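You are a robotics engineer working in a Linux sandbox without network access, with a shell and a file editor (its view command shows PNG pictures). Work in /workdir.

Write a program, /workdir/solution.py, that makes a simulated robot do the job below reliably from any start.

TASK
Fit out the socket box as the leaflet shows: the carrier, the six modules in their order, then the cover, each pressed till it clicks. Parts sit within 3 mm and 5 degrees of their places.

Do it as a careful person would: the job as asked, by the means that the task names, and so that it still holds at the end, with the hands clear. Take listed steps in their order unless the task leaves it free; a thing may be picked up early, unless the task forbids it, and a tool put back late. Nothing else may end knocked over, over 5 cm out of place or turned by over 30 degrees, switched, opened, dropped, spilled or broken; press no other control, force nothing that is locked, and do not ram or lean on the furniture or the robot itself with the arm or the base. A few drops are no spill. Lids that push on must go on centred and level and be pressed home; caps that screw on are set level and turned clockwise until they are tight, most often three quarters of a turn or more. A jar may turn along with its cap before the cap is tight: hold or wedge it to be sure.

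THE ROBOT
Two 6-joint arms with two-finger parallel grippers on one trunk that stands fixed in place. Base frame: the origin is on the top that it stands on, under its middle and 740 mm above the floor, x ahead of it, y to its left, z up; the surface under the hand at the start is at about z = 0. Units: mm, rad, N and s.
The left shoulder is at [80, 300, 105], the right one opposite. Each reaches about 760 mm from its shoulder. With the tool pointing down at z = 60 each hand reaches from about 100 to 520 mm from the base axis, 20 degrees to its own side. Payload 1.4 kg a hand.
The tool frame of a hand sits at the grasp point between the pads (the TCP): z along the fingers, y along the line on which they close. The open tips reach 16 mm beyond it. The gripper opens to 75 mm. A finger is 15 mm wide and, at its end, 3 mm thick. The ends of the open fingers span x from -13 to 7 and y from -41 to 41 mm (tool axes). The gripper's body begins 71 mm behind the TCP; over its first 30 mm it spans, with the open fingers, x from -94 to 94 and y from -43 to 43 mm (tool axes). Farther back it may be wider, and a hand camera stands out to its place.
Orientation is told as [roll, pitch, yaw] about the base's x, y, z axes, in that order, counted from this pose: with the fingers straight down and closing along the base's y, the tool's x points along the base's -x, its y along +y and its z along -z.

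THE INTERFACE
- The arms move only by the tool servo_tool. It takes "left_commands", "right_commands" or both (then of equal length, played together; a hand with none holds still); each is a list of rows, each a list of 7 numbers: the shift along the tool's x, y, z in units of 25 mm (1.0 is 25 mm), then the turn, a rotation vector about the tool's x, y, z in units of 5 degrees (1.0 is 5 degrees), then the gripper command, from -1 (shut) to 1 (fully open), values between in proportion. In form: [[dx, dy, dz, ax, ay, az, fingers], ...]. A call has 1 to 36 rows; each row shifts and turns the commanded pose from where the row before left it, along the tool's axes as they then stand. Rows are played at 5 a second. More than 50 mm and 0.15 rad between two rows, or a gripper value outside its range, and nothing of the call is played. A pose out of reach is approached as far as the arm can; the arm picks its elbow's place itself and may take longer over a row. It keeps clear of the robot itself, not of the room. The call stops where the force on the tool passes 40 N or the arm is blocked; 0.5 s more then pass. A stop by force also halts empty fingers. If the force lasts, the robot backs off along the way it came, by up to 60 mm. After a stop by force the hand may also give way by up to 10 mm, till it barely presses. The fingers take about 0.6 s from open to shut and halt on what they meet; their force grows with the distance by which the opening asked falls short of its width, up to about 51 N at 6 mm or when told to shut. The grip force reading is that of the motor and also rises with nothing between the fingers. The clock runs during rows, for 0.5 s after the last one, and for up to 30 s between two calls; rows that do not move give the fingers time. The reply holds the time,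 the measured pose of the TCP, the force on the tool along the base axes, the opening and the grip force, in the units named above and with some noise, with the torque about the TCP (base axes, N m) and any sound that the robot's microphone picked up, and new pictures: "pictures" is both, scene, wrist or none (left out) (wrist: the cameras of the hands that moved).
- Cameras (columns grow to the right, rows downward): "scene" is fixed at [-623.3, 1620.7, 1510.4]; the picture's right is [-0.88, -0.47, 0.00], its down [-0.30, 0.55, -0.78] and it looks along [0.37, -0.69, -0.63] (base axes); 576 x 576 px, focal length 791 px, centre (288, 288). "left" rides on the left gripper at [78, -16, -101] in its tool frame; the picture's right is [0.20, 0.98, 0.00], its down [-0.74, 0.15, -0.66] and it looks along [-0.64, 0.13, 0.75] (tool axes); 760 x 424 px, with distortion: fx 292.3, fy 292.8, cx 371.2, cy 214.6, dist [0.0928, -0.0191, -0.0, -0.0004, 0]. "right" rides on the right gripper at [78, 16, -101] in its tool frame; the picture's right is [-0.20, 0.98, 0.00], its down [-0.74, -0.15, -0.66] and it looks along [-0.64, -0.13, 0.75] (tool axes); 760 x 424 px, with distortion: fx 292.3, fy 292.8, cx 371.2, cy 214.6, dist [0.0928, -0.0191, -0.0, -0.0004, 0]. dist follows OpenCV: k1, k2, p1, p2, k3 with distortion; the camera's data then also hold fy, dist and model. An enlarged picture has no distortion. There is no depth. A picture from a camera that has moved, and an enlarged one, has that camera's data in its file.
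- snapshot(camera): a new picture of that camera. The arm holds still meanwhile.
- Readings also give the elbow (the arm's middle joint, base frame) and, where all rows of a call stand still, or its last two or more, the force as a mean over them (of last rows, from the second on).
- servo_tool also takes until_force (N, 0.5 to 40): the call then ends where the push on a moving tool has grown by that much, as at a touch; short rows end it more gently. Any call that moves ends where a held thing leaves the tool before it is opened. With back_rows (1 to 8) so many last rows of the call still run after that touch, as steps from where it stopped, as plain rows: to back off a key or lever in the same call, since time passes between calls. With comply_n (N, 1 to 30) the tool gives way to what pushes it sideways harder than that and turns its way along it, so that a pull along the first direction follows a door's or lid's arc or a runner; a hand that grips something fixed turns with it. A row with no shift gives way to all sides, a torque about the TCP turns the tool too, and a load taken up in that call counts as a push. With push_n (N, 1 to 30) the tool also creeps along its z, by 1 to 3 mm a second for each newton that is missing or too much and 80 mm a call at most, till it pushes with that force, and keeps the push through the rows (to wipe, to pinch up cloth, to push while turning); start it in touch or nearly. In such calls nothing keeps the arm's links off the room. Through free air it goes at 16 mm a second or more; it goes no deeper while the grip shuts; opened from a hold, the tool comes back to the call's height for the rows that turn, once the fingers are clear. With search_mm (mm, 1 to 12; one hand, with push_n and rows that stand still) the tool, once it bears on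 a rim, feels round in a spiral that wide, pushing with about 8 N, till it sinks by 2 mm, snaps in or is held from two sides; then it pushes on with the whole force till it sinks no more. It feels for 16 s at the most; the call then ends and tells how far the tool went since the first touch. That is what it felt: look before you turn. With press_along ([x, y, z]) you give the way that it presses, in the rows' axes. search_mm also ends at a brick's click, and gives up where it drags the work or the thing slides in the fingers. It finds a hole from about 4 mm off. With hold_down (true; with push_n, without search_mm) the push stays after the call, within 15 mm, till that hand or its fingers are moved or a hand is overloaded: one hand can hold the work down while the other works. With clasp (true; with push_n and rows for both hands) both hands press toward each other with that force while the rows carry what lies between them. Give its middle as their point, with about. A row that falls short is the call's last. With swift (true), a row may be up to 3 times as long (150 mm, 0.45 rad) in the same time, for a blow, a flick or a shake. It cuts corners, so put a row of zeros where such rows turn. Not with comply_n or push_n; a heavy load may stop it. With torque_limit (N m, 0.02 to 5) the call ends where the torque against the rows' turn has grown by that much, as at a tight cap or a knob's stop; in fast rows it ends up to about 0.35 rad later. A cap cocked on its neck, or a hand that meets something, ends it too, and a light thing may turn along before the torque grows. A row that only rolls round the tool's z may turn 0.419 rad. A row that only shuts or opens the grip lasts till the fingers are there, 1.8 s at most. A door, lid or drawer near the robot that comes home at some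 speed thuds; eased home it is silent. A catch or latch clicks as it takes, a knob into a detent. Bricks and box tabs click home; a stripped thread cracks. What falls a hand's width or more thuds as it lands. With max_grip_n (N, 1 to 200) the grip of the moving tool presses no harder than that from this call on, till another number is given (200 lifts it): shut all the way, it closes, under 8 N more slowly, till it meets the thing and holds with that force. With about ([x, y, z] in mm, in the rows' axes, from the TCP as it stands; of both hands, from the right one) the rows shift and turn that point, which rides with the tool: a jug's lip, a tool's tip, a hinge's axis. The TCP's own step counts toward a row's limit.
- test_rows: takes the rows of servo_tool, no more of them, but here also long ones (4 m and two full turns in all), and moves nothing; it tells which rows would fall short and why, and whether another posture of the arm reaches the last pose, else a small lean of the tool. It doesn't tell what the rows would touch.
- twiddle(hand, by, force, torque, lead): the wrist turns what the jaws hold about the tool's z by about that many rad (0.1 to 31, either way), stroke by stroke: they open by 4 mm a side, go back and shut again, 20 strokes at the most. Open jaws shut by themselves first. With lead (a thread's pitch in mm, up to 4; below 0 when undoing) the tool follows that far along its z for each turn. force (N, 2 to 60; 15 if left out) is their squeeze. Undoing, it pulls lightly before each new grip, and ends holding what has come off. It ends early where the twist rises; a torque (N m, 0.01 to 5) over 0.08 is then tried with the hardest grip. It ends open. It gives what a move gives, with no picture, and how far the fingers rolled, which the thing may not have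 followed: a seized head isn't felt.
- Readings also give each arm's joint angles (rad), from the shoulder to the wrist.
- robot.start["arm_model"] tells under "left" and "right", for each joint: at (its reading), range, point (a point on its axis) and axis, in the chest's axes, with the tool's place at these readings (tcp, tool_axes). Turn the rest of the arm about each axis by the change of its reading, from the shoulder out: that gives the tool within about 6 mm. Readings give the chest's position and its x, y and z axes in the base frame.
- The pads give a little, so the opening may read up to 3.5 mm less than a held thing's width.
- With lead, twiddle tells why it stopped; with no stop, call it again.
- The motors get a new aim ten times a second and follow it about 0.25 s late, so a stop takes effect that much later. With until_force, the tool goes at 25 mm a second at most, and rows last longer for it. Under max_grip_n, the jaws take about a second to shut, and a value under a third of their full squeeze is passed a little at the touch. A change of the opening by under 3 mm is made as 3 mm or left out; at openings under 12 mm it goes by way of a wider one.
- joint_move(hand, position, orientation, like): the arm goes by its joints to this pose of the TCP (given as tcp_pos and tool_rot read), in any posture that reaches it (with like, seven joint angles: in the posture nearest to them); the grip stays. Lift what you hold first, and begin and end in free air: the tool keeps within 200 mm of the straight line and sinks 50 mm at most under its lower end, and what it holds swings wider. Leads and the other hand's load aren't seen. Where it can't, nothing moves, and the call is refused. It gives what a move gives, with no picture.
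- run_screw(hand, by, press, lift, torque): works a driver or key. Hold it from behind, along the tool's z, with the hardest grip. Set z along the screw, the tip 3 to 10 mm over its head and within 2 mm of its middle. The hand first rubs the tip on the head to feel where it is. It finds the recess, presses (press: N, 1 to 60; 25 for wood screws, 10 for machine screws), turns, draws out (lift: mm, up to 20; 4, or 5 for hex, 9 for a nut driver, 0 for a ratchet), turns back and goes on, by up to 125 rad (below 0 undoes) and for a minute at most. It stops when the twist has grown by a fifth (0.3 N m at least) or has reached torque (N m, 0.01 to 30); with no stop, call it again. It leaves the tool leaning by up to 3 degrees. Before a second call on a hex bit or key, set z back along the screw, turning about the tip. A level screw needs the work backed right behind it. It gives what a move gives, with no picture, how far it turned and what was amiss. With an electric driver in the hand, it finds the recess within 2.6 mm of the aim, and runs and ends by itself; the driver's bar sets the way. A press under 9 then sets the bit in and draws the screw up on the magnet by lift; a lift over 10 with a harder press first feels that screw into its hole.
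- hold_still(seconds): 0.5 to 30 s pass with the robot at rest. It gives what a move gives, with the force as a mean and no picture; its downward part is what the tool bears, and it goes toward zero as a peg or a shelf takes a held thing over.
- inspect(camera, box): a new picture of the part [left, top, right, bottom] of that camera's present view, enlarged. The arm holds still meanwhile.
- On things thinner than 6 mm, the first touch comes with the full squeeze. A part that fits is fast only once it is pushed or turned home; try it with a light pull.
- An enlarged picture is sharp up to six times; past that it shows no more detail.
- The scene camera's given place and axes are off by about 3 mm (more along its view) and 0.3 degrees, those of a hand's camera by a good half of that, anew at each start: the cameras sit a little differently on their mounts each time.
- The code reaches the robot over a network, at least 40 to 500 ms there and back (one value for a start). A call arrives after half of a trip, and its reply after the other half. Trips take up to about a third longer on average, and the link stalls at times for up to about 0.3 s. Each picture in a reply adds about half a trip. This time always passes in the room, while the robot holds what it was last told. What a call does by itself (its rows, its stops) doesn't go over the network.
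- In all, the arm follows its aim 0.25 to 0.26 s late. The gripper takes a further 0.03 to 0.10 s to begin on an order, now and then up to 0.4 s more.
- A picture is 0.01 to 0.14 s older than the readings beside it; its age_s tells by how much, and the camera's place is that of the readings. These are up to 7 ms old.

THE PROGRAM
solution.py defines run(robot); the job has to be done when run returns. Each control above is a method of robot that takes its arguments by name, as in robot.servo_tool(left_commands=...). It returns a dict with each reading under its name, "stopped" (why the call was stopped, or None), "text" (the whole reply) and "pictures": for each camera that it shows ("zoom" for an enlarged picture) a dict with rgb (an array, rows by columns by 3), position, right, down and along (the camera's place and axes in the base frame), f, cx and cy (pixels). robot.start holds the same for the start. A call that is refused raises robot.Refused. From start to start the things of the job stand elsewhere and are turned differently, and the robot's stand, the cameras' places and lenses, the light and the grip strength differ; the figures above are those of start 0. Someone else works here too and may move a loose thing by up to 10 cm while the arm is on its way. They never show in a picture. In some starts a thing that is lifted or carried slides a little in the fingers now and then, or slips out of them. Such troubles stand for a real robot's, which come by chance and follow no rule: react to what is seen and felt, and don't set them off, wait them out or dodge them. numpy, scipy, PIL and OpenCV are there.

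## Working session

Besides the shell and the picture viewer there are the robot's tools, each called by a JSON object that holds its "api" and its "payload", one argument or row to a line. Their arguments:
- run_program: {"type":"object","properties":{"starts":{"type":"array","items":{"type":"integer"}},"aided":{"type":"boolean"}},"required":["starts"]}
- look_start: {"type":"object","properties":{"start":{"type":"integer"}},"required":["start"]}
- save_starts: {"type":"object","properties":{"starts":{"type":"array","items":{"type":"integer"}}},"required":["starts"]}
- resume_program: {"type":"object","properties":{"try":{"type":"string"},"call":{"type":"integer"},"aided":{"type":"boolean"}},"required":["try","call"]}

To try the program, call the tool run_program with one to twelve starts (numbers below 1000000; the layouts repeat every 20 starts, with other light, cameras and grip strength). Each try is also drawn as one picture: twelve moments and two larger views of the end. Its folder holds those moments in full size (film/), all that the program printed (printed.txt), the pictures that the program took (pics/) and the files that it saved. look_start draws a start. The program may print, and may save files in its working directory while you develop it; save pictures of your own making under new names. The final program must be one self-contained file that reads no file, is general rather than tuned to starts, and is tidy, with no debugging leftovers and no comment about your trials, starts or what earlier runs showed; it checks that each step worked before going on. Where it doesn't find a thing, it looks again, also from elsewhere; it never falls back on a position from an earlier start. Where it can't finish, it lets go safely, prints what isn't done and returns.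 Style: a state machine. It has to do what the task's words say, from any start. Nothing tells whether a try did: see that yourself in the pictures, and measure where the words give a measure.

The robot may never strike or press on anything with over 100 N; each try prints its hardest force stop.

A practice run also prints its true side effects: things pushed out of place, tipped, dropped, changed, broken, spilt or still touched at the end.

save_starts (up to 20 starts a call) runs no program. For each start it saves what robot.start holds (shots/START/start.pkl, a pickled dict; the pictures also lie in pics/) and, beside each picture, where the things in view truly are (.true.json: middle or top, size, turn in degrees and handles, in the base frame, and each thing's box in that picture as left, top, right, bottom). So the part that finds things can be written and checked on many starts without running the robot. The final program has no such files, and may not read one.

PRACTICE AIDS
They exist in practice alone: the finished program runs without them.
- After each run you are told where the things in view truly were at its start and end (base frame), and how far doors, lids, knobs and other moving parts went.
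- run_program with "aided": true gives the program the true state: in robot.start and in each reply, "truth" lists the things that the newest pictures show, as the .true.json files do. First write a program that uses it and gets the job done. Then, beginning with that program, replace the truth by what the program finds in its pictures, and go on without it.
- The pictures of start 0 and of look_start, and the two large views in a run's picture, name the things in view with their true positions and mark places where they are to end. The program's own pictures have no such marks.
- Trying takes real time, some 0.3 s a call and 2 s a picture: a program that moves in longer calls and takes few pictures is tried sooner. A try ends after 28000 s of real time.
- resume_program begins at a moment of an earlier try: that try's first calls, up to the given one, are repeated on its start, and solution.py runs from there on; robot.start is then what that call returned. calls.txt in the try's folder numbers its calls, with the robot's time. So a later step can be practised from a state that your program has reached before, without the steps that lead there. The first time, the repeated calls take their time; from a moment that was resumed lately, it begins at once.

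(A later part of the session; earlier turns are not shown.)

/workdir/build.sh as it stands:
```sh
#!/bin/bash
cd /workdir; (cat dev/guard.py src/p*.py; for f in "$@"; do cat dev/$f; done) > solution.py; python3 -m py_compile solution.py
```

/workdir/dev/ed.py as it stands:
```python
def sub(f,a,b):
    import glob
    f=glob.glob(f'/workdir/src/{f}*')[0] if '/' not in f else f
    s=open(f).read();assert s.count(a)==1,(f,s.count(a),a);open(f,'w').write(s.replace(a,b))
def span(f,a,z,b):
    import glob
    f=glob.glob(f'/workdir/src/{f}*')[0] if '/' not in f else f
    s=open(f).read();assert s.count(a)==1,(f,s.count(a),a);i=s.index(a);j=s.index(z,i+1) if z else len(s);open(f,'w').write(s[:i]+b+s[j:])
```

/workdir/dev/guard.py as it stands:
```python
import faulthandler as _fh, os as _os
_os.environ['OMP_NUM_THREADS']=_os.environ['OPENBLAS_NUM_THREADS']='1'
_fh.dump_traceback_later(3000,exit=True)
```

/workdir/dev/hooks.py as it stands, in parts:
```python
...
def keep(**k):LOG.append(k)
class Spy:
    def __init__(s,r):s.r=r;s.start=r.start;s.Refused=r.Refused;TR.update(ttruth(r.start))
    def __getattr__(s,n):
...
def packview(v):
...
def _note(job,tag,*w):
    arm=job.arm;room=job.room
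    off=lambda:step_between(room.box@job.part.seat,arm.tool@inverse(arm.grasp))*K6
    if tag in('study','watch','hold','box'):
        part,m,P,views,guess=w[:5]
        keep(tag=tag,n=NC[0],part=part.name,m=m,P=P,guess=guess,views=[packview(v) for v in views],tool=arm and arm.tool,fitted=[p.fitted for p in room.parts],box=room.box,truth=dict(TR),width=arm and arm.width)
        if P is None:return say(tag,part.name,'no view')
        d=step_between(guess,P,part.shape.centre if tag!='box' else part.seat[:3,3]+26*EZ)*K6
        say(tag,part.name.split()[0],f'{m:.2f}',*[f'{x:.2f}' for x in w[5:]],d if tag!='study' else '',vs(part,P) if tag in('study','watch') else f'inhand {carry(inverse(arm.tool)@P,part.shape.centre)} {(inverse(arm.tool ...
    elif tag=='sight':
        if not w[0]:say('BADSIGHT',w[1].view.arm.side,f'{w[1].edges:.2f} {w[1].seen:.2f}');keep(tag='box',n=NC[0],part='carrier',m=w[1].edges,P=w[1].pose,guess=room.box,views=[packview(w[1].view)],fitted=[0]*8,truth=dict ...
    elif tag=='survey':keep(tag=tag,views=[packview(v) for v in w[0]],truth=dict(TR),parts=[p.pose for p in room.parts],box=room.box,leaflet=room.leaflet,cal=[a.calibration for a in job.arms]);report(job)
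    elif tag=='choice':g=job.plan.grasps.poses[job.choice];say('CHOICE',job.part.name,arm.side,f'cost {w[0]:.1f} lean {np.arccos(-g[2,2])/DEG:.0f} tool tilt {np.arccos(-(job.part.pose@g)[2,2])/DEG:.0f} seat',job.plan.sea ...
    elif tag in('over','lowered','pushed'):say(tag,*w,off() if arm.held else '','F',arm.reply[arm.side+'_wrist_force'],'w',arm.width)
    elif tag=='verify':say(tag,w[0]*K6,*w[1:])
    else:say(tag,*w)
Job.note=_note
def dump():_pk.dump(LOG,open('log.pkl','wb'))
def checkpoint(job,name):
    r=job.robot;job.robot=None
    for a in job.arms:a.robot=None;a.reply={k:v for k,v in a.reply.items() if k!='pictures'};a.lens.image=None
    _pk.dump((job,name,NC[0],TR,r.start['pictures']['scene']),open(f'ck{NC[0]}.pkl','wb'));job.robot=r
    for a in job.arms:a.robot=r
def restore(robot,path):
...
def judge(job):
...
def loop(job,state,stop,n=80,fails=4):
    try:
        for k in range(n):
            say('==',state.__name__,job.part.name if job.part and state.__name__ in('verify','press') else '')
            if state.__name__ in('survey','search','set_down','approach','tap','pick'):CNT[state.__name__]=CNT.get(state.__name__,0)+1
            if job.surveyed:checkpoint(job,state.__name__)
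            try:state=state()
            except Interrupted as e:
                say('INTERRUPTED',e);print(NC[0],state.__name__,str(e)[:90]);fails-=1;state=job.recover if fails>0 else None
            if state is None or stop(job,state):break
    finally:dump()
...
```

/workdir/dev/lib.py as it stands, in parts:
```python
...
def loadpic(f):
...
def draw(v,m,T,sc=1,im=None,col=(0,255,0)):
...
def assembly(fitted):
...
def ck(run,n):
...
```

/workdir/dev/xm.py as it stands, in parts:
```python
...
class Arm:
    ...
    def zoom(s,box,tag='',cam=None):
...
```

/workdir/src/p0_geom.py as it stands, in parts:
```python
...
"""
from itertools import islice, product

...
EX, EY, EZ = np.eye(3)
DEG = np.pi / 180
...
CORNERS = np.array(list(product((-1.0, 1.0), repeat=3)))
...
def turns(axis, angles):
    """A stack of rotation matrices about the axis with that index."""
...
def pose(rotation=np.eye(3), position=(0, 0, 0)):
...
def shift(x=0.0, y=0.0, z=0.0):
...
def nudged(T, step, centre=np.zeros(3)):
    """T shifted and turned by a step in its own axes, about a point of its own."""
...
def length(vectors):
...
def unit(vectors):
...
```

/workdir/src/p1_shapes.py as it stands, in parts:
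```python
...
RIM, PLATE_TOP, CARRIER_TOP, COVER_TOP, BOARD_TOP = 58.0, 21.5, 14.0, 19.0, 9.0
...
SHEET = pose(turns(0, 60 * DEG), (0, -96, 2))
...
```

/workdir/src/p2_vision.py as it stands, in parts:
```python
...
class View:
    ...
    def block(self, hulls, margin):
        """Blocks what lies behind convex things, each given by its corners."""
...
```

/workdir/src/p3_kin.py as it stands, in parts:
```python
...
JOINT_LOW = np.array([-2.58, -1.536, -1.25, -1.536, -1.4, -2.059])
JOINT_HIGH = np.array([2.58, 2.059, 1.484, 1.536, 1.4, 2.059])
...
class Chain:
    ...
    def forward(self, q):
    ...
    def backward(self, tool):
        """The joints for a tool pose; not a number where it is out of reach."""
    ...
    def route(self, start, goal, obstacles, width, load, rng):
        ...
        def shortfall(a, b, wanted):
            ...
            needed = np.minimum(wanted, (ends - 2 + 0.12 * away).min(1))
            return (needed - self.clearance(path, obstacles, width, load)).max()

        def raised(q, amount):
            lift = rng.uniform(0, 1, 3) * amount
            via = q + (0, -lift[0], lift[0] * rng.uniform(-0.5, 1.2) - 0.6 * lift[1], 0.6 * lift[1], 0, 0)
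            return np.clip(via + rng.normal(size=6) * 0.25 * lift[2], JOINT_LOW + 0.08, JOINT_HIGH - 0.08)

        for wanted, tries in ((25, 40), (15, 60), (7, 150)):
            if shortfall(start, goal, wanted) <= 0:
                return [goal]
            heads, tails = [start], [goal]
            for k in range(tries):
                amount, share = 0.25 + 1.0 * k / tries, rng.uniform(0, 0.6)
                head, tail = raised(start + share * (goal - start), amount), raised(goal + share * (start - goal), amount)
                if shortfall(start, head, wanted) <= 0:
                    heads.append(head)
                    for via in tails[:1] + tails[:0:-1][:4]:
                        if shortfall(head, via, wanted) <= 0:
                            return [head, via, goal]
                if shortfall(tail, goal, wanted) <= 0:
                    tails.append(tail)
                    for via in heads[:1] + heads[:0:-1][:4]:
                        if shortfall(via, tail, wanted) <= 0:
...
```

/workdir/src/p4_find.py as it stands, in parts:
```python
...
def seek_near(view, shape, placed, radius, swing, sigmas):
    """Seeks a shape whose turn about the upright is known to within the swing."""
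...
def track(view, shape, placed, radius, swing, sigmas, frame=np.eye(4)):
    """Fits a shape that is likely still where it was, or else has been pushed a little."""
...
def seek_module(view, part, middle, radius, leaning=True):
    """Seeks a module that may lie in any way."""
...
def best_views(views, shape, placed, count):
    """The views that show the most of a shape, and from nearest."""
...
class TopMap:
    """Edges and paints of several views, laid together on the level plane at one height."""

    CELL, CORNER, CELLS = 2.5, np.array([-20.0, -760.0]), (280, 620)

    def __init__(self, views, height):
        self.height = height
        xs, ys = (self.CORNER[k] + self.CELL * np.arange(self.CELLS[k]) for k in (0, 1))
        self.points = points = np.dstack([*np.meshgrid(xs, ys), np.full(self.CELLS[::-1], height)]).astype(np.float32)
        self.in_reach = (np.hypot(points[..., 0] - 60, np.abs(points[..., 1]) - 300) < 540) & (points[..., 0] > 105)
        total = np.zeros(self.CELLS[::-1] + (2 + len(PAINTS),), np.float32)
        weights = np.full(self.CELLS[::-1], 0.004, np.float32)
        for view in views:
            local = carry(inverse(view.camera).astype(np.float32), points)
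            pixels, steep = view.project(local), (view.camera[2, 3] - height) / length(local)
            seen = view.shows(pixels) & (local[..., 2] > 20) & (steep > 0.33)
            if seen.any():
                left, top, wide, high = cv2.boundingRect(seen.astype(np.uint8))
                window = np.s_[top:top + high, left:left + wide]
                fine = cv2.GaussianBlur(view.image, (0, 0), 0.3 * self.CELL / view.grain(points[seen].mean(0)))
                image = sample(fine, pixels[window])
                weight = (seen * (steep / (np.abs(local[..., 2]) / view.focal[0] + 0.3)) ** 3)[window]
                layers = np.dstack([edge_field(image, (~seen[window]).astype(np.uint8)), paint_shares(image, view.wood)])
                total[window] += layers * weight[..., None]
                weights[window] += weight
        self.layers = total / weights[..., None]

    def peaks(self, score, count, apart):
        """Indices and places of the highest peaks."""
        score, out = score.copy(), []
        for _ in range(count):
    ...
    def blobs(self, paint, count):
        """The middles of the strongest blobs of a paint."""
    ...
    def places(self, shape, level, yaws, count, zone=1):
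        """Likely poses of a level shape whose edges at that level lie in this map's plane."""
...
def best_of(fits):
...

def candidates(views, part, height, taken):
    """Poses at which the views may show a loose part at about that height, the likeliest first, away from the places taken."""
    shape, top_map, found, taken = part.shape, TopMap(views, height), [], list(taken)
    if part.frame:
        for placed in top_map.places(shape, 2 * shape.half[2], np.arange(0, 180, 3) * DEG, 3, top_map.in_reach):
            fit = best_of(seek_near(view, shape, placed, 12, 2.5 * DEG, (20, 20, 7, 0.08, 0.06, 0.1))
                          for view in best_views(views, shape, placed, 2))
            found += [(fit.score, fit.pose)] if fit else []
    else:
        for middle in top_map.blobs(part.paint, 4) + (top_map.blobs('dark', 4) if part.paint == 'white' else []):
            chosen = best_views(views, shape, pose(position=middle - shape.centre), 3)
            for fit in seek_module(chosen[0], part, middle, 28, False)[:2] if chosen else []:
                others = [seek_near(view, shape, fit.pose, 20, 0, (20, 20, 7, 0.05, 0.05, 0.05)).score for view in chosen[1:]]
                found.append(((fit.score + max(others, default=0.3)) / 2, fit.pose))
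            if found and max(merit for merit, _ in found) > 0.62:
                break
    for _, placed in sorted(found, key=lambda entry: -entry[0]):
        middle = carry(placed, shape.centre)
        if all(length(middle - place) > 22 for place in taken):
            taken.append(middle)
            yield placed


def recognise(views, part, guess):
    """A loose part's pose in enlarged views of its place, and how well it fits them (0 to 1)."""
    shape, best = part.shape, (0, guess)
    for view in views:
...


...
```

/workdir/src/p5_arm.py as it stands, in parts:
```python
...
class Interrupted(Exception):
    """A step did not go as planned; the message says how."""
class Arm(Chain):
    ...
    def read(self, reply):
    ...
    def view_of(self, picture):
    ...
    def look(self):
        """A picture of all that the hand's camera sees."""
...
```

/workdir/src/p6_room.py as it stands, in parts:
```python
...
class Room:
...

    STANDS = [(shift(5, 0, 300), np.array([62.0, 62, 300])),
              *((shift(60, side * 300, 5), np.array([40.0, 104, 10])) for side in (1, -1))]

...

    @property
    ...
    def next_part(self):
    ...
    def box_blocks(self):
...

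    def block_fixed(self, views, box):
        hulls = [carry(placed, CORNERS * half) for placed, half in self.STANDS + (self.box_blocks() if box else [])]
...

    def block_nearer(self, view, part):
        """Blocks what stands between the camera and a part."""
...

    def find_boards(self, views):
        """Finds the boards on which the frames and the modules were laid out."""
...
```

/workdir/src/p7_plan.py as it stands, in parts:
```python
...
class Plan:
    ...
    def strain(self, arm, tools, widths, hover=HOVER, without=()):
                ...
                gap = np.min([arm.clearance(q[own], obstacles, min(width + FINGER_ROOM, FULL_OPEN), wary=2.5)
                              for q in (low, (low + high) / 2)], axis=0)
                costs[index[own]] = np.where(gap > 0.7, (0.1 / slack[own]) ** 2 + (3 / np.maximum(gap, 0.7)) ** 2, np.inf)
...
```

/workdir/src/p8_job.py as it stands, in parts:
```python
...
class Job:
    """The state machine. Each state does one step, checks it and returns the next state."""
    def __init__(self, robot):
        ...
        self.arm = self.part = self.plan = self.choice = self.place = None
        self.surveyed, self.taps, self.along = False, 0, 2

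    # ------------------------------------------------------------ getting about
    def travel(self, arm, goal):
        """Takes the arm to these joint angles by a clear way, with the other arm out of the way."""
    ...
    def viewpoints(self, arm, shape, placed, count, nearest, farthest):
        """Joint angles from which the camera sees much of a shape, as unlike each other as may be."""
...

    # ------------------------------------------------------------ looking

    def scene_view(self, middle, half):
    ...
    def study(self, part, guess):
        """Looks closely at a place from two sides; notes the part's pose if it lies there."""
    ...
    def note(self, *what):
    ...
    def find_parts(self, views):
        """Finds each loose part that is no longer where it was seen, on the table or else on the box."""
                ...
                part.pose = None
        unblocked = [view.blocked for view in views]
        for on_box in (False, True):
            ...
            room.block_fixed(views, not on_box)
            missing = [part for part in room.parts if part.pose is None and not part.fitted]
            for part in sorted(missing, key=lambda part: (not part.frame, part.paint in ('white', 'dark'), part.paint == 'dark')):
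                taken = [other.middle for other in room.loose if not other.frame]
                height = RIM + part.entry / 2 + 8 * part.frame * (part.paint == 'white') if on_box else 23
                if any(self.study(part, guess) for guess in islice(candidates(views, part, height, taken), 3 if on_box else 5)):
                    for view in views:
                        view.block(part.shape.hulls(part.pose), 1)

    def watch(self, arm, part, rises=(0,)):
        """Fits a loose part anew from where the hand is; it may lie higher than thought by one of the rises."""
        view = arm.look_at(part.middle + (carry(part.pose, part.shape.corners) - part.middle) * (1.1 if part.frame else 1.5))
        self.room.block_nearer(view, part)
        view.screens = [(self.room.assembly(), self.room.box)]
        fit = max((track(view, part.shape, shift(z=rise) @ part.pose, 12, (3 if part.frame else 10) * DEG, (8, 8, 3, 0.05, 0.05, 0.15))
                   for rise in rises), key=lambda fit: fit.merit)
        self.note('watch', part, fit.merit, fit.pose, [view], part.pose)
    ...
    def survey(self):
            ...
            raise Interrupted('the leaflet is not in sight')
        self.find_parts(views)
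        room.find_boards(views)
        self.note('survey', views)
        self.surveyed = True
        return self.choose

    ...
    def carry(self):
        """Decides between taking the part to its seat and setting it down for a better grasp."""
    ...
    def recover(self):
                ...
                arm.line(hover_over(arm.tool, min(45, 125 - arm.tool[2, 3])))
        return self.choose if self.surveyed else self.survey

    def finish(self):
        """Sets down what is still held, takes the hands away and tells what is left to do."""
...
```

View /workdir/pics/a.png

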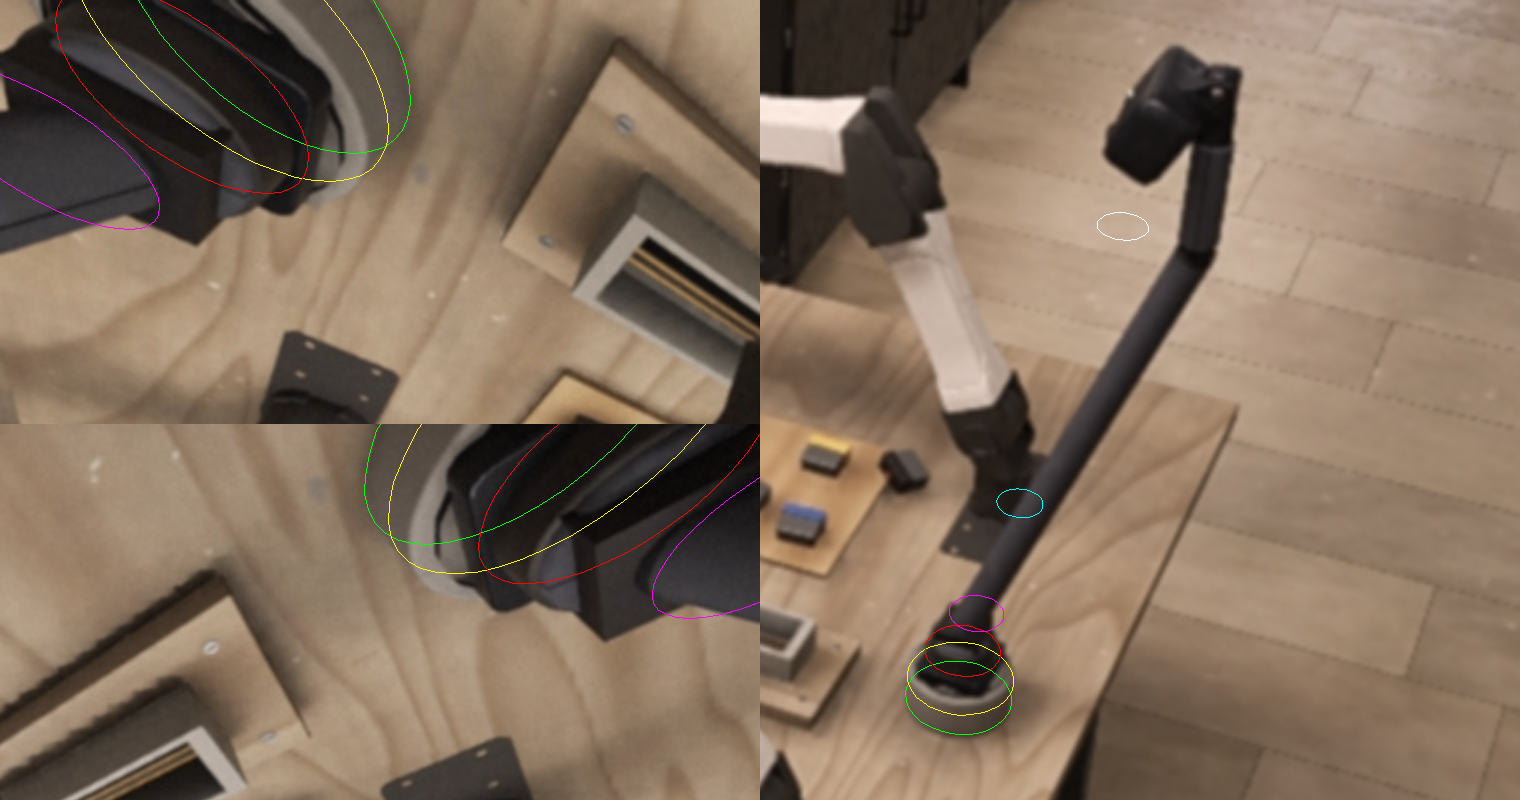

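```bash
cd /workdir && cat > /tmp/e.py <<'E'
exec(open('/workdir/dev/ed.py').read())
sub('p0','from itertools import','from copy import copy\nfrom itertools import')
sub('p6','''    STANDS = [(shift(5, 0, 300), np.array([62.0, 62, 300])),
''','''    STANDS = [(shift(z=55), np.array([50.0, 36, 55])), (shift(z=23), np.array([36.0, 50, 23])),
              (pose(turns(1, -17 * DEG), (-90, 0, 370)), np.array([30.0, 30, 300])),
''')
span('p6','    def block_fixed','    def block_nearer','''    def masked(self, views, box):
        """The views with the stands, the leaflet and the known loose parts blocked, and the box if so told."""
        hulls = [carry(placed, CORNERS * half) for placed, half in self.STANDS + (self.box_blocks() if box else [])]
        hulls.append(carry(self.leaflet @ SHEET, (0, 152.5, 0) + CORNERS * (210, 152.5, 1)))
        out = [copy(view) for view in views]
        for view in out:
            view.blocked = view.blocked.copy()
            view.block(hulls, 3)
            view.block([hull for part in self.loose for hull in part.shape.hulls(part.pose)], 1)
        return out

''')
sub('p4','CELL, CORNER, CELLS = 2.5, np.array([-20.0, -760.0]), (280, 620)','CELL, CORNER, CELLS = 2.5, np.array([-90.0, -760.0]), (308, 620)')
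sub('p4','''    def __init__(self, views, height):
        self.height = height
''','''    def __init__(self, views, height, earlier=None):
        """With earlier views, only the paints that have appeared since then are kept."""
        self.views, self.height = views, height
''')
sub('p4','''< 540) & (points[..., 0] > 105)
''','''< 540) & (points[..., 0] > (-90 if earlier else 105))
''')
sub('p4','''        self.layers = total / weights[..., None]
''','''        self.layers = total / weights[..., None]
        if earlier:
            before = cv2.dilate(TopMap(earlier, height).layers, np.ones((3, 3), np.uint8))
            self.layers[..., 2:] = np.maximum(self.layers - before, 0)[..., 2:]
''')
span('p4','def candidates','def recognise','''def sightings(top_map, part):
    """Where the map's views may show a loose part: pairs of a merit and a pose."""
    shape, views = part.shape, top_map.views
    if part.frame:
        for placed in top_map.places(shape, 2 * shape.half[2], np.arange(0, 180, 3) * DEG, 3, top_map.in_reach):
            fit = best_of(seek_near(view, shape, placed, 12, 2.5 * DEG, (20, 20, 7, 0.08, 0.06, 0.1))
                          for view in best_views(views, shape, placed, 2))
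            yield [(fit.score, fit.pose)] if fit else []
        return
    for middle in top_map.blobs(part.paint, 4) + (top_map.blobs('dark', 4) if part.paint == 'white' else []):
        chosen, found = best_views(views, shape, pose(position=middle - shape.centre), 3), []
        for fit in seek_module(chosen[0], part, middle, 28, False)[:2] if chosen else []:
            others = [seek_near(view, shape, fit.pose, 20, 0, (20, 20, 7, 0.05, 0.05, 0.05)).score for view in chosen[1:]]
            found.append(((fit.score + max(others, default=0.3)) / 2, fit.pose))
        yield found


def candidates(top_maps, part, taken):
    """Poses at which a loose part may lie, the likeliest first, away from the places taken."""
    found, taken = [], list(taken)

    def fresh(least):
        for merit, placed in sorted(found, key=lambda entry: -entry[0]):
            middle = carry(placed, part.shape.centre)
            if merit > least and all(length(middle - place) > 22 for place in taken):
                taken.append(middle)
                yield placed

    for top_map in top_maps:
        for group in sightings(top_map, part):
            found += group
            yield from fresh(0.62)
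        yield from fresh(0.5)
    yield from fresh(0.15)


''')
span('p8',"        unblocked = [view.blocked","    def watch(self",'''        missing = [part for part in room.parts if part.pose is None and not part.fitted]
        for part in sorted(missing, key=lambda part: (not part.frame, part.paint in ('white', 'dark'), part.paint == 'dark')):
            taken = [other.middle for other in room.parts if other.pose is not None and not other.frame and not part.frame]
            for guess in islice(candidates(self.top_maps(views, part), part, taken), 6):
                if self.study(part, guess):
                    break

    def top_maps(self, views, part):
        """Maps to seek a part in: of the table, then of what is new on it, on the box's plate and on its top."""
        room = self.room
        yield TopMap(room.masked(views, True), 23)
        for height in 23, 40, RIM + part.entry / 2 + 8 * (part is room.parts[-1]):
            yield TopMap(room.masked(views, False), height, self.first_views)

''')
sub('p8','''        self.surveyed, self.taps, self.along = False, 0, 2
''','''        self.first_views, self.searches, self.taps, self.along = None, 0, 0, 2
''')
sub('p8','''        room.find_boards(views)
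        self.note('survey', views)
        self.surveyed = True
''','''        room.find_boards(room.masked(views, True))
        self.note('survey', views)
        self.first_views = views
''')
sub('p8','self.choose if self.surveyed else','self.choose if self.first_views else')
sub('p8','''            self.find_parts(views)
            if room.next_part.pose is None:
                raise Interrupted(f'the {room.next_part.name} is not in sight')
''','''            self.find_parts(views + (self.look_round() if self.searches else []))
            self.searches = (self.searches + 1) * (room.next_part.pose is None)
            if self.searches:
                raise Interrupted(f'the {room.next_part.name} is not in sight')
''')
sub('p8','''    # ------------------------------------------------------------ looking
''','''    def look_round(self):
        """Pictures of the box and of the table's back from new places."""
        views, shape = [], self.room.box_shape
        for arm in self.arms:
            for placed, count in (self.room.box, 3), (shift(20, arm.sign * 150), 1), (shift(20, arm.sign * 480), 1):
                for goal in self.viewpoints(arm, shape, placed, count, 250, 400):
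                    self.travel(arm, goal)
                    views.append(arm.look())
        return views

    # ------------------------------------------------------------ looking
''')
sub('p7','for q in (low, (low + high) / 2)]','for q in (low, (low + high) / 2, high)]')
sub('p3','''        for wanted, tries in ((25, 40), (15, 60), (7, 150)):
            if shortfall(start, goal, wanted) <= 0:
                return [goal]
            heads, tails = [start], [goal]
''','''        def withdrawn(q):
            """Joint angles with the hand raised and drawn toward the arm's foot."""
            tool = self.forward(q)
            way = rng.uniform(20, 120) * EZ + rng.uniform(0, 90) * unit((self.base - tool[:3, 3]) * (1, 1, 0))
            return np.clip(np.nan_to_num(self.backward(pose(position=way) @ tool) - q) + q, JOINT_LOW + 0.08, JOINT_HIGH - 0.08)

        for wanted, tries in ((25, 40), (15, 60), (7, 150), (4, 300)):
            if shortfall(start, goal, wanted) <= 0:
                return [goal]
            heads, tails = [start], [goal]
''')
sub('p3','''                head, tail = raised(start + share * (goal - start), amount), raised(goal + share * (start - goal), amount)
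''','''                head, tail = ((withdrawn(start), withdrawn(goal)) if k % 2 else
                              (raised(start + share * (goal - start), amount), raised(goal + share * (start - goal), amount)))
''')
sub('/workdir/dev/hooks.py','if job.surveyed:checkpoint(job,state.__name__)','if job.first_views:checkpoint(job,state.__name__)')
sub('/workdir/dev/hooks.py','''    r=job.robot;job.robot=None
''','''    r=job.robot;job.robot=None;fv=job.first_views;job.first_views=1
''')
sub('/workdir/dev/hooks.py',"'wb'));job.robot=r\n","'wb'));job.robot=r;job.first_views=fv\n")
sub('/workdir/dev/hooks.py',"""        keep(tag=tag,n=NC[0],part=part.name,m=m""","""        keep(tag=tag,n=NC[0],part=part.name,m=m""")
sub('/workdir/dev/hooks.py',"def dump():","""_fp=Job.find_parts
def _find_parts(job,views):
    if job.first_views:keep(tag='search',n=NC[0],views=[packview(v) for v in views],truth=dict(TR),parts=[p.pose for p in job.room.parts],fitted=[p.fitted for p in job.room.parts],box=job.room.box)
    _fp(job,views)
Job.find_parts=_find_parts
def dump():""")
E
python3 /tmp/e.py; python3 dev/t8.py; python3 dev/t9.py | grep True; grep -n "block_fixed\|surveyed" src/*.py
```

```text
86
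[[ 81.32  79.45 155.28  41.45  22.84   0.  ]
 [120.62 103.41 196.59 132.48  87.08   0.  ]
 [148.43 124.06 246.74 328.49 297.05   0.01]
 [200.38 147.02 326.76 651.5  546.14   0.02]
 [208.4  169.31 400.51 941.16 707.92   0.61]]
[True, True, True, True, True, True, True, True]
[True, True, True, True, True, True, True, True]
```

```bash
cd /workdir && cat > dev/x4.py <<'E'
def run(robot):
    spy=Spy(robot);job=Job(spy);rng=np.random.default_rng(int(abs(robot.start['left_tcp_pos'][0])*1000));cur=['']
    todo={p.name:rng.choice(['set_down','approach','approach','steer','none']) for p in job.room.parts}
    for n in('carrier','cover'):
        if rng.random()<.4:todo[n]='none'
    base=spy.__getattr__('servo_tool')
    def servo_tool(**k):
        key=[x for x in k if x.endswith('_commands')][0];arm=job.arms[key[0]=='r'];rows=k[key]
        if arm.held and todo[arm.held.name]==cur[0] and len(rows)>6:
            todo[arm.held.name]='none';n=rng.integers(2,min(len(rows),28)+1)
            o=base(**{key:rows[:n]+[[0]*6+[1]]*3+[[0]*6+[-1]]*4});o['stopped']='DEV DROP '+arm.held.name+f" from {np.round(o[arm.side+'_tcp_pos'])}"
            robot.snapshot(camera='scene');NC[0]+=1
            return o
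        return base(**k)
    spy.servo_tool=servo_tool
    def stop(job,state):cur[0]=state.__name__
    loop(job,job.survey,stop,300,22);job.finish();judge(job)
E
./build.sh hooks.py x4.py
```

```text
(no output)
```

{"api": "run_program", "payload": {
  "starts": [20,21,22,23],
  "aided": true
}}

```text
start 20: the program crashed; ended at 1098 s after 528 calls; force stops 0; side effects: none; picture: runs/023_start20/film.png
truly, at the start (base frame, mm): socket box middle [244.0, 71.0, 29.0], turned -44.0 degrees; carrier frame middle [175.0, 425.0, 16.0], turned -20.0 degrees; white power socket middle [302.0, -226.0, 28.0], turned 18.0 degrees; black rocker module middle [367.0, -287.0, 20.0], turned -16.0 degrees; yellow charger module middle [267.0, -337.0, 20.0], turned -159.0 degrees; green pilot light middle [383.0, -189.0, 20.0], turned 91.0 degrees; blue dimmer module middle [173.0, -153.0, 17.0], turned -180.0 degrees; red power socket middle [173.0, -259.0, 25.0], turned -178.0 degrees; cover frame middle [324.0, 377.0, 19.0], turned -94.0 degrees; socket module board middle [286.0, -246.0, 5.0], turned -90.0 degrees; socket cover board middle [272.0, 381.0, 5.0], turned -94.0 degrees; socket strip leaflet middle [518.0, 85.0, 133.0], turned -91.0 degrees
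truly, at the end (base frame, mm): socket box middle [244.0, 71.0, 29.0], turned -44.0 degrees; carrier frame middle [244.0, 71.0, 59.0], turned -44.0 degrees; yellow charger module middle [375.0, 218.0, 19.0], turned -76.0 degrees; blue dimmer module middle [173.0, -153.0, 17.0], turned -180.0 degrees; red power socket middle [173.0, -259.0, 25.0], turned -178.0 degrees; cover frame middle [324.0, 377.0, 19.0], turned -94.0 degrees; socket strip leaflet middle [518.0, 85.0, 133.0], turned -91.0 degrees; socket cover board middle [272.0, 381.0, 5.0], turned -94.0 degrees
     ~~~~~^^
  File "solution.py", line 1958, in set_down
    self.watch(arm, part)
    ~~~~~~~~~~^^^^^^^^^^^
  File "solution.py", line 1755, in watch
    fit = max((track(view, part.shape, shift(z=rise) @ part.pose, 12, (3 if part.frame else 10) * DEG, (8, 8, 3, 0.05, 0.05, 0.15))
               for rise in rises), key=lambda fit: fit.merit)
  File "solution.py", line 1755, in <genexpr>
    fit = max((track(view, part.shape, shift(z=rise) @ part.pose, 12, (3 if part.frame else 10) * DEG, (8, 8, 3, 0.05, 0.05, 0.15))
               ~~~~~^^^^^^^^^^^^^^^^^^^^^^^^^^^^^^^^^^^^^^^^^^^^^^^^^^^^^^^^^^^^^^^^^^^^^^^^^^^^^^^^^^^^^^^^^^^^^^^^^^^^^^^^^^^^^^^
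  File "solution.py", line 834, in track
    found = seek_near(view, shape, placed, radius, swing, (radius, radius, 5, 0.05, 0.05, 0.1)).pose
            ~~~~~~~~~^^^^^^^^^^^^^^^^^^^^^^^^^^^^^^^^^^^^^^^^^^^^^^^^^^^^^^^^^^^^^^^^^^^^^^^^^^
  File "solution.py", line 823, in seek_near
    return seek(view, shape, guesses, radius, sigmas, 3 if swing else 1)[0]
           ~~~~^^^^^^^^^^^^^^^^^^^^^^^^^^^^^^^^^^^^^^^^^^^^^^^^^^^^^^^^^
  File "solution.py", line 813, in seek
    fits = [Fit(view, shape, start, prior_along(frame, start, sigmas), reaches)
            ~~~^^^^^^^^^^^^^^^^^^^^^^^^^^^^^^^^^^^^^^^^^^^^^^^^^^^^^^^^^^^^^^^^
  File "solution.py", line 462, in __init__
    pull = jacobian.T @ (trust * misses) + weight @ step_between(placed, self.pose, shape.centre)
                                                    ~~~~~~~~~~~~^^^^^^^^^^^^^^^^^^^^^^^^^^^^^^^^^
  File "solution.py", line 83, in step_between
    return np.concatenate([carry(D, centre) - centre, turn_of(D)], -1)
                                                      ~~~~~~~^^^
  File "solution.py", line 34, in turn_of
    return Rotation.from_matrix(matrix[..., :3, :3]).as_rotvec()
           ~~~~~~~~~~~~~~~~~~~~^^^^^^^^^^^^^^^^^^^^^
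  File "scipy/spatial/transform/_rotation.pyx", line 1159, in scipy.spatial.transform._rotation.Rotation.from_matrix
    u, s, vh = gufunc(a, signature=signature)
               ~~~~~~^^^^^^^^^^^^^^^^^^^^^^^^
    raise LinAlgError("SVD did not converge")
numpy.linalg.LinAlgError: SVD did not converge

start 21: the program ran to its end; ended at 1285 s after 491 calls; force stops 0; side effects: none; picture: runs/023_start21/film.png
truly, at the start (base frame, mm): socket box middle [315.0, 24.0, 29.0], turned -130.0 degrees; carrier frame middle [238.0, 281.0, 16.0], turned 144.0 degrees; white power socket middle [400.0, -332.0, 28.0], turned 165.0 degrees; black rocker module middle [229.0, -170.0, 20.0], turned 163.0 degrees; yellow charger module middle [293.0, -194.0, 20.0], turned 120.0 degrees; green pilot light middle [380.0, -195.0, 29.0], turned -90.0 degrees; blue dimmer module middle [336.0, -291.0, 20.0], turned 12.0 degrees; red power socket middle [254.0, -275.0, 28.0], turned 135.0 degrees; cover frame middle [439.0, 385.0, 19.0], turned 54.0 degrees; socket cover board middle [333.0, 322.0, 5.0], turned -93.0 degrees; socket module board middle [330.0, -270.0, 5.0], turned -90.0 degrees; socket strip leaflet middle [574.0, 39.0, 133.0], turned -88.0 degrees
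truly, at the end (base frame, mm): socket box middle [315.0, 24.0, 29.0], turned -130.0 degrees; carrier frame middle [315.0, 24.0, 59.0], turned -130.0 degrees; white power socket middle [235.0, 107.0, 19.0], turned 163.0 degrees; green pilot light middle [380.0, -195.0, 29.0], turned -90.0 degrees; blue dimmer module middle [336.0, -291.0, 20.0], turned 12.0 degrees; cover frame middle [439.0, 385.0, 19.0], turned 54.0 degrees; socket cover board middle [333.0, 322.0, 5.0], turned -93.0 degrees; socket module board middle [330.0, -270.0, 5.0], turned -90.0 degrees
truly, parts that move: pipe bender lever turns from 0 (shut) to 80 (open) degrees: -0 at the start, -0 to -0 on the way, -0 at the end
173 steer DEV DROP white socket from [358.  83. 138.]
239 search the white socket is not in sight
330 search the white socket is not in sight
398 choose the white socket is out of reach
403 choose the white socket is out of reach
407 choose the white socket is out of reach
411 choose the white socket is out of reach
416 choose the white socket is out of reach
421 choose the white socket is out of reach
426 choose the white socket is out of reach
430 choose the white socket is out of reach
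435 choose the white socket is out of reach
441 choose the white socket is out of reach
447 choose the white socket is out of reach
452 choose the white socket is out of reach
456 choose the white socket is out of reach
462 choose the white socket is out of reach
468 choose the white socket is out of reach
474 choose the white socket is out of reach
480 choose the white socket is out of reach
484 choose the white socket is out of reach
489 choose the white socket is out of reach
Not fitted: white socket, black rocker, yellow charger, green pilot light, blue dimmer, red socket, cover.
JUDGE ['white socket [  57.8 -114.6] -42.0 yaw -67.0 tilt 180', 'black rocker [239.8  58.1] -43.0 yaw -66.0 tilt 106', 'yellow charger [192.9 123.3] -35.0 yaw 70.0 tilt 85', 'green pilot light [114.2 190.6] -33.0 yaw 40.0 tilt 0', 'blue dimmer [192.6 218.6] -35.0 yaw -38.0 tilt 85', 'red socket [198.3 145.5] -33.0 yaw 85.0 tilt 0', 'cover [-356.2 -137.1] -49.0 yaw 4.0 tilt 0'] 10000000 states {'survey': 1, 'pick': 2, 'approach': 2, 'search': 3}

start 22: the program ran to its end; ended at 3696 s after 2224 calls; force stops 0; side effects: none; picture: runs/023_start22/film.png
truly, at the start (base frame, mm): socket box middle [279.0, 11.0, 29.0], turned 176.0 degrees; carrier frame middle [225.0, 257.0, 16.0], turned 7.0 degrees; white power socket middle [387.0, -310.0, 28.0], turned 7.0 degrees; black rocker module middle [222.0, -180.0, 18.0], turned 165.0 degrees; yellow charger module middle [243.0, -358.0, 20.0], turned 164.0 degrees; green pilot light middle [316.0, -182.0, 20.0], turned -116.0 degrees; blue dimmer module middle [442.0, -196.0, 17.0], turned 0.0 degrees; red power socket middle [259.0, -279.0, 28.0], turned 61.0 degrees; cover frame middle [406.0, 422.0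, 19.0], turned 54.0 degrees; socket module board middle [330.0, -270.0, 5.0], turned -90.0 degrees; socket cover board middle [325.0, 340.0, 5.0], turned -89.0 degrees; socket strip leaflet middle [570.0, 20.0, 133.0], turned -90.0 degrees
truly, at the end (base frame, mm): 
265 approach DEV DROP black rocker from [330. -91. 152.]
531 set_down DEV DROP blue dimmer from [ 438. -210.   71.]
716 approach DEV DROP red socket from [245. -42. 189.]
841 steer DEV DROP cover from [283.  19. 119.]
887 pick the cover is not as it was
1018 lower the cover did not go in
1026 steer the arm fell short
1150 lower the cover did not go in
1264 lower the cover did not go in
1374 lower the cover did not go in
1487 lower the cover did not go in
1600 lower the cover did not go in
1608 set_down the cover is not as it was
1671 search the cover is not in sight
1761 search the cover is not in sight
1831 choose the cover is out of reach
1835 choose the cover is out of reach
1897 search the cover is not in sight
1982 search the cover is not in sight
2061 search the cover is not in sight
2137 search the cover is not in sight
2222 search the cover is not in sight
Not fitted: cover.
JUDGE ['cover [ 79.9 276.2] -58.0 yaw -86.0 tilt 175'] 11111110 states {'survey': 1, 'pick': 20, 'approach': 17, 'set_down': 9, 'search': 12}

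start 23: the program ran to its end; ended at 5334 s after 1999 calls; force stops 0; side effects: none; picture: runs/023_start23/film.png
truly, at the start (base frame, mm): socket box middle [278.0, -32.0, 29.0], turned 2.0 degrees; carrier frame middle [267.0, 339.0, 16.0], turned 109.0 degrees; white power socket middle [383.0, -428.0, 26.0], turned 147.0 degrees; black rocker module middle [381.0, -213.0, 20.0], turned 38.0 degrees; yellow charger module middle [293.0, -399.0, 20.0], turned -20.0 degrees; green pilot light middle [431.0, -276.0, 17.0], turned 2.0 degrees; blue dimmer module middle [432.0, -343.0, 17.0], turned 2.0 degrees; red power socket middle [332.0, -317.0, 28.0], turned 106.0 degrees; cover frame middle [437.0, 319.0, 19.0], turned -140.0 degrees; socket cover board middle [341.0, 296.0, 5.0], turned -90.0 degrees; socket module board middle [320.0, -309.0, 5.0], turned -88.0 degrees; socket strip leaflet middle [570.0, -30.0, 133.0], turned -90.0 degrees
truly, at the end (base frame, mm): socket box middle [278.0, -32.0, 29.0], turned 2.0 degrees; carrier frame middle [278.0, 38.0, 22.0], turned -178.0 degrees; white power socket middle [383.0, -428.0, 26.0], turned 147.0 degrees; black rocker module middle [381.0, -213.0, 20.0], turned 38.0 degrees; yellow charger module middle [293.0, -399.0, 20.0], turned -20.0 degrees; green pilot light middle [431.0, -276.0, 17.0], turned 2.0 degrees; blue dimmer module middle [432.0, -343.0, 17.0], turned 2.0 degrees; red power socket middle [332.0, -317.0, 28.0], turned 106.0 degrees; cover frame middle [437.0, 319.0, 19.0], turned -140.0 degrees; socket module board middle [320.0, -309.0, 5.0], turned -88.0 degrees; socket cover board middle [341.0, 296.0, 5.0], turned -90.0 degrees
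139 steer DEV DROP carrier from [280.  26. 119.]
200 search the carrier is not in sight
295 search the carrier is not in sight
382 search the carrier is not in sight
472 search the carrier is not in sight
562 search the carrier is not in sight
658 search the carrier is not in sight
747 search the carrier is not in sight
833 search the carrier is not in sight
921 search the carrier is not in sight
1008 search the carrier is not in sight
1097 search the carrier is not in sight
1187 search the carrier is not in sight
1284 search the carrier is not in sight
1375 search the carrier is not in sight
1461 search the carrier is not in sight
1549 search the carrier is not in sight
1638 search the carrier is not in sight
1728 search the carrier is not in sight
1816 search the carrier is not in sight
1909 search the carrier is not in sight
1997 search the carrier is not in sight
Not fitted: carrier, white socket, black rocker, yellow charger, green pilot light, blue dimmer, red socket, cover.
JUDGE ['carrier [ 2.4 70. ] -55.0 yaw 0.0 tilt 48', 'white socket [ 161.1 -399.4] -43.0 yaw -35.0 tilt 16', 'black rocker [ 131.9 -184.5] -35.0 yaw 36.0 tilt 85', 'yellow charger [  13.9 -367.3] -35.0 yaw -22.0 tilt 85', 'green pilot light [ 132.6 -249.2] -45.0 yaw 0.0 tilt 74', 'blue dimmer [ 107.8 -316.2] -45.0 yaw 0.0 tilt 71', 'red socket [ -26.  -286.7] -33.0 yaw -76.0 tilt 0', 'cover [171.2 345.2] -49.0 yaw 38.0 tilt 0'] 00000000 states {'survey': 1, 'pick': 1, 'approach': 1, 'search': 21}
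```

```bash
cd /workdir; for d in runs/01[5-9]* runs/02[0-2]*; do [ -f $d/log.txt ] && grep -n "INTERRUPTED.*left the tool\|not in the fingers" $d/log.txt | while IFS=: read ln rest; do echo "$d: $(head -$ln $d/log.txt | grep -E "grip|== " | tail -4 | cut -c1-30| tr '\n' ' ') ${rest:0:60} picks $(head -$ln $d/log.txt | grep -c ' grip ')"; done; done; tail -22 runs/023_start20/log.txt | cut -c1-190; cat runs/023_start20/printed.txt | head
```

```text
runs/019_start4: [201 46] == set_down  [209 46] == choose  [209 47] == pick  [220 47] grip 44.1 44.6  [221 47] INTERRUPTED stopped in row 9 (right hand): the held picks 4
runs/019_start7: [0 0] == survey  [129 36] == choose  [129 36] == pick  [140 36] grip 50.7 51.8  [141 36] INTERRUPTED stopped in row 9 (left hand): the held  picks 1
runs/019_start7: [584 70] == verify blue dimmer [585 70] == choose  [585 71] == pick  [598 71] grip 44.2 44.6  [599 71] INTERRUPTED stopped in row 7 (right hand): the held picks 12
runs/020_start10: [0 0] == survey  [117 38] == choose  [117 38] == pick  [128 39] grip 50.7 51.8  [129 39] INTERRUPTED stopped in row 6 (left hand): the held  picks 1
runs/020_start4: [208 48] == search  [247 51] == choose  [247 52] == pick  [260 52] grip 44.1 44.5  [261 52] INTERRUPTED stopped in row 6 (right hand): the held picks 2
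runs/021_start11: [706 106] == pick  [728 106] grip 44.1 44.5 [730 106] == carry  [730 106] == approach   [731 106] INTERRUPTED stopped in row 8 (left hand): the held picks 13
runs/021_start16: [0 0] == survey  [132 46] == choose  [132 46] == pick  [143 46] grip 50.7 51.8  [144 46] INTERRUPTED stopped in row 8 (left hand): the held  picks 1
runs/021_start17: [924 108] == pick  [933 109] grip 44.1 44.5 [935 109] == carry  [935 109] == approach   [936 109] INTERRUPTED stopped in row 7 (right hand): the hel picks 22
runs/022_start18: [506 78] == pick  [517 79] grip 44.0 44.5 [519 79] == carry  [519 79] == set_down   [520 79] INTERRUPTED stopped in row 18 (right hand): the hel picks 11
[500 96] box black 0.65 [-0.2  0.5 -0.3 -0.1  0.1  0.1] 
[500 96] over [0.4 0.7 1. ] [-0.3 -0.7 28.   0.1 -0.1 -0.1] F [0.1, -0.8, 1.3] w 43.9
[500 96] == lower 
[501 96] lowered False [ 2.  -1.4  7.5 -0.1 -0.6 -0.1] F [0.8, -2.3, 8.1] w 43.9
[501 96] == press black rocker
[502 96] pushed 8 False [ 1.7 -1.3  5.8  0.  -0.6 -0.1] F [-0.1, -1.4, 13.5] w 43.9
[503 96] TEXT None heard: snap
[503 96] pushed 14 True [ 1.9 -0.7 -1.2  0.1 -0.2 -0.1] F [-0.3, -1.3, 14.4] w 43.9
[504 96] lowered True [ 2.1 -1.5 -0.2  0.  -0.3 -0.2] F [-0.2, 0.2, 1.1] w 43.9
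[506 96] == verify black rocker
[507 96] == choose 
[507 97] CHOICE yellow charger right cost 10.4 lean 60 tool tilt 26 seat inf
[507 97] == pick 
[512 98] watch yellow 0.79 [-1.9  1.2 -1.3 -0.4 -2.   0.2] [ 1.1 -0.3  3. ] tilt 83/85 yaw -3
[515 98] watch yellow 0.77 [ 0.1 -0.1  0.1  0.2 -0.3  0.5] [ 1.2 -0.4  3. ] tilt 83/85 yaw 2
[517 98] down [0.7 0.2 0.8]
[518 98] grip 43.9 44.5
[520 98] hold yellow 0.76 0.27 [ 0.4  0.8 -0.9 -1.  -0.1  0.3] inhand [11.4  0.8 19. ] [ 0.3 57.3  1. ]
[520 98] == carry 
[520 98] carry inf 7.151097271633027
[520 98] == set_down 
[522 98] hold yellow 0.65 0.59 [-1.5 -0.1  0.7 -0.2 -6.8 -0.1] inhand [11.5  0.8 17.3] [ 0.3 57.3  1.1]
182 steer DEV DROP white socket from [195. 127. 148.]
227 choose the white socket is out of reach
346 set_down DEV DROP black rocker from [204. -65.  94.]
418 pick the black rocker is not as it was
numpy/linalg/_linalg.py:2431: RuntimeWarning: invalid value encountered in det
  r = _umath_linalg.det(a, signature=signature)
Traceback (most recent call last):
```

```bash
cd /workdir && ls runs/023_start20/pics | tail -4; tail -8 runs/023_start20/calls.txt; ls runs/023_start20/ck5* | tail -3; python3 - <<'E'
exec(open('/workdir/dev/lib.py').read())
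print(cv2.__version__)
job=ck('023_start20',520);arm=job.arm;part=job.part
f=sorted(glob.glob('runs/023_start20/pics/*zoom.png'))[-1];p=loadpic(f);print(f,p['f'],p['cx'],p['cy'])
arm.width=57;v=arm.view_of(p);print(arm.q,v.camera,v.wood,job.place)
import warnings;warnings.simplefilter('error')
rng=np.random.default_rng(0)
for k in range(150):
    g=nudged(job.place,rng.normal(size=6)*[2,2,2,.04,.04,.04]);v.screens=[(job.room.assembly(),job.room.box)]
    f=track(v,part.shape,g,12,10*DEG,(8,8,3,.05,.05,.15))
print(f.edges,f.seen)
cv2.imwrite('pics/a.png',draw(v,part.shape,job.place))
for n,T in(('place',job.place),('grasp',arm.grasp),('pose',part.pose),('mount',arm.given_mount)):print(n,np.abs(T[:3,:3]@T[:3,:3].T-np.eye(3)).max())
E
```

```text
574_zoom.json
574_zoom.png
580_zoom.json
580_zoom.png
521 1086.4 s servo_tool
522 1086.7 s inspect
523 1089.5 s servo_tool
524 1091.9 s servo_tool
525 1093.3 s servo_tool
526 1094.7 s servo_tool
527 1097.6 s servo_tool
528 1097.9 s inspect
runs/023_start20/ck506.pkl
runs/023_start20/ck507.pkl
runs/023_start20/ck520.pkl
4.12.0
runs/023_start20/pics/580_zoom.png 835.9 445.1 591.5
[ 0.91   nan   nan   nan  0.63 -0.73] [[nan nan nan nan]
 [nan nan nan nan]
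 [nan nan nan nan]
 [nan nan nan nan]] [149.46 129.4  107.22] [[ -0.26  -0.97  -0.02 370.42]
 [  0.96  -0.26   0.08 218.41]
 [ -0.09   0.     1.     0.82]
 [  0.     0.     0.     1.  ]]Traceback (most recent call last):
  File "<stdin>", line 10, in <module>
  File "/workdir/src/p4_find.py", line 38, in track
    found = seek_near(view, shape, placed, radius, swing, (radius, radius, 5, 0.05, 0.05, 0.1)).pose
            ~~~~~~~~~^^^^^^^^^^^^^^^^^^^^^^^^^^^^^^^^^^^^^^^^^^^^^^^^^^^^^^^^^^^^^^^^^^^^^^^^^^
  File "/workdir/src/p4_find.py", line 27, in seek_near
    return seek(view, shape, guesses, radius, sigmas, 3 if swing else 1)[0]
           ~~~~^^^^^^^^^^^^^^^^^^^^^^^^^^^^^^^^^^^^^^^^^^^^^^^^^^^^^^^^^
  File "/workdir/src/p4_find.py", line 17, in seek
    fits = [Fit(view, shape, start, prior_along(frame, start, sigmas), reaches)
            ~~~^^^^^^^^^^^^^^^^^^^^^^^^^^^^^^^^^^^^^^^^^^^^^^^^^^^^^^^^^^^^^^^^
  File "/workdir/src/p2_vision.py", line 128, in __init__
    pull = jacobian.T @ (trust * misses) + weight @ step_between(placed, self.pose, shape.centre)
                                                    ~~~~~~~~~~~~^^^^^^^^^^^^^^^^^^^^^^^^^^^^^^^^^
  File "/workdir/src/p0_geom.py", line 80, in step_between
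    return np.concatenate([carry(D, centre) - centre, turn_of(D)], -1)
                                                      ~~~~~~~^^^
  File "/workdir/src/p0_geom.py", line 31, in turn_of
    return Rotation.from_matrix(matrix[..., :3, :3]).as_rotvec()
           ~~~~~~~~~~~~~~~~~~~~^^^^^^^^^^^^^^^^^^^^^
  File "scipy/spatial/transform/_rotation.pyx", line 1140, in scipy.spatial.transform._rotation.Rotation.from_matrix
    r = _umath_linalg.det(a, signature=signature)
RuntimeWarning: invalid value encountered in det
```

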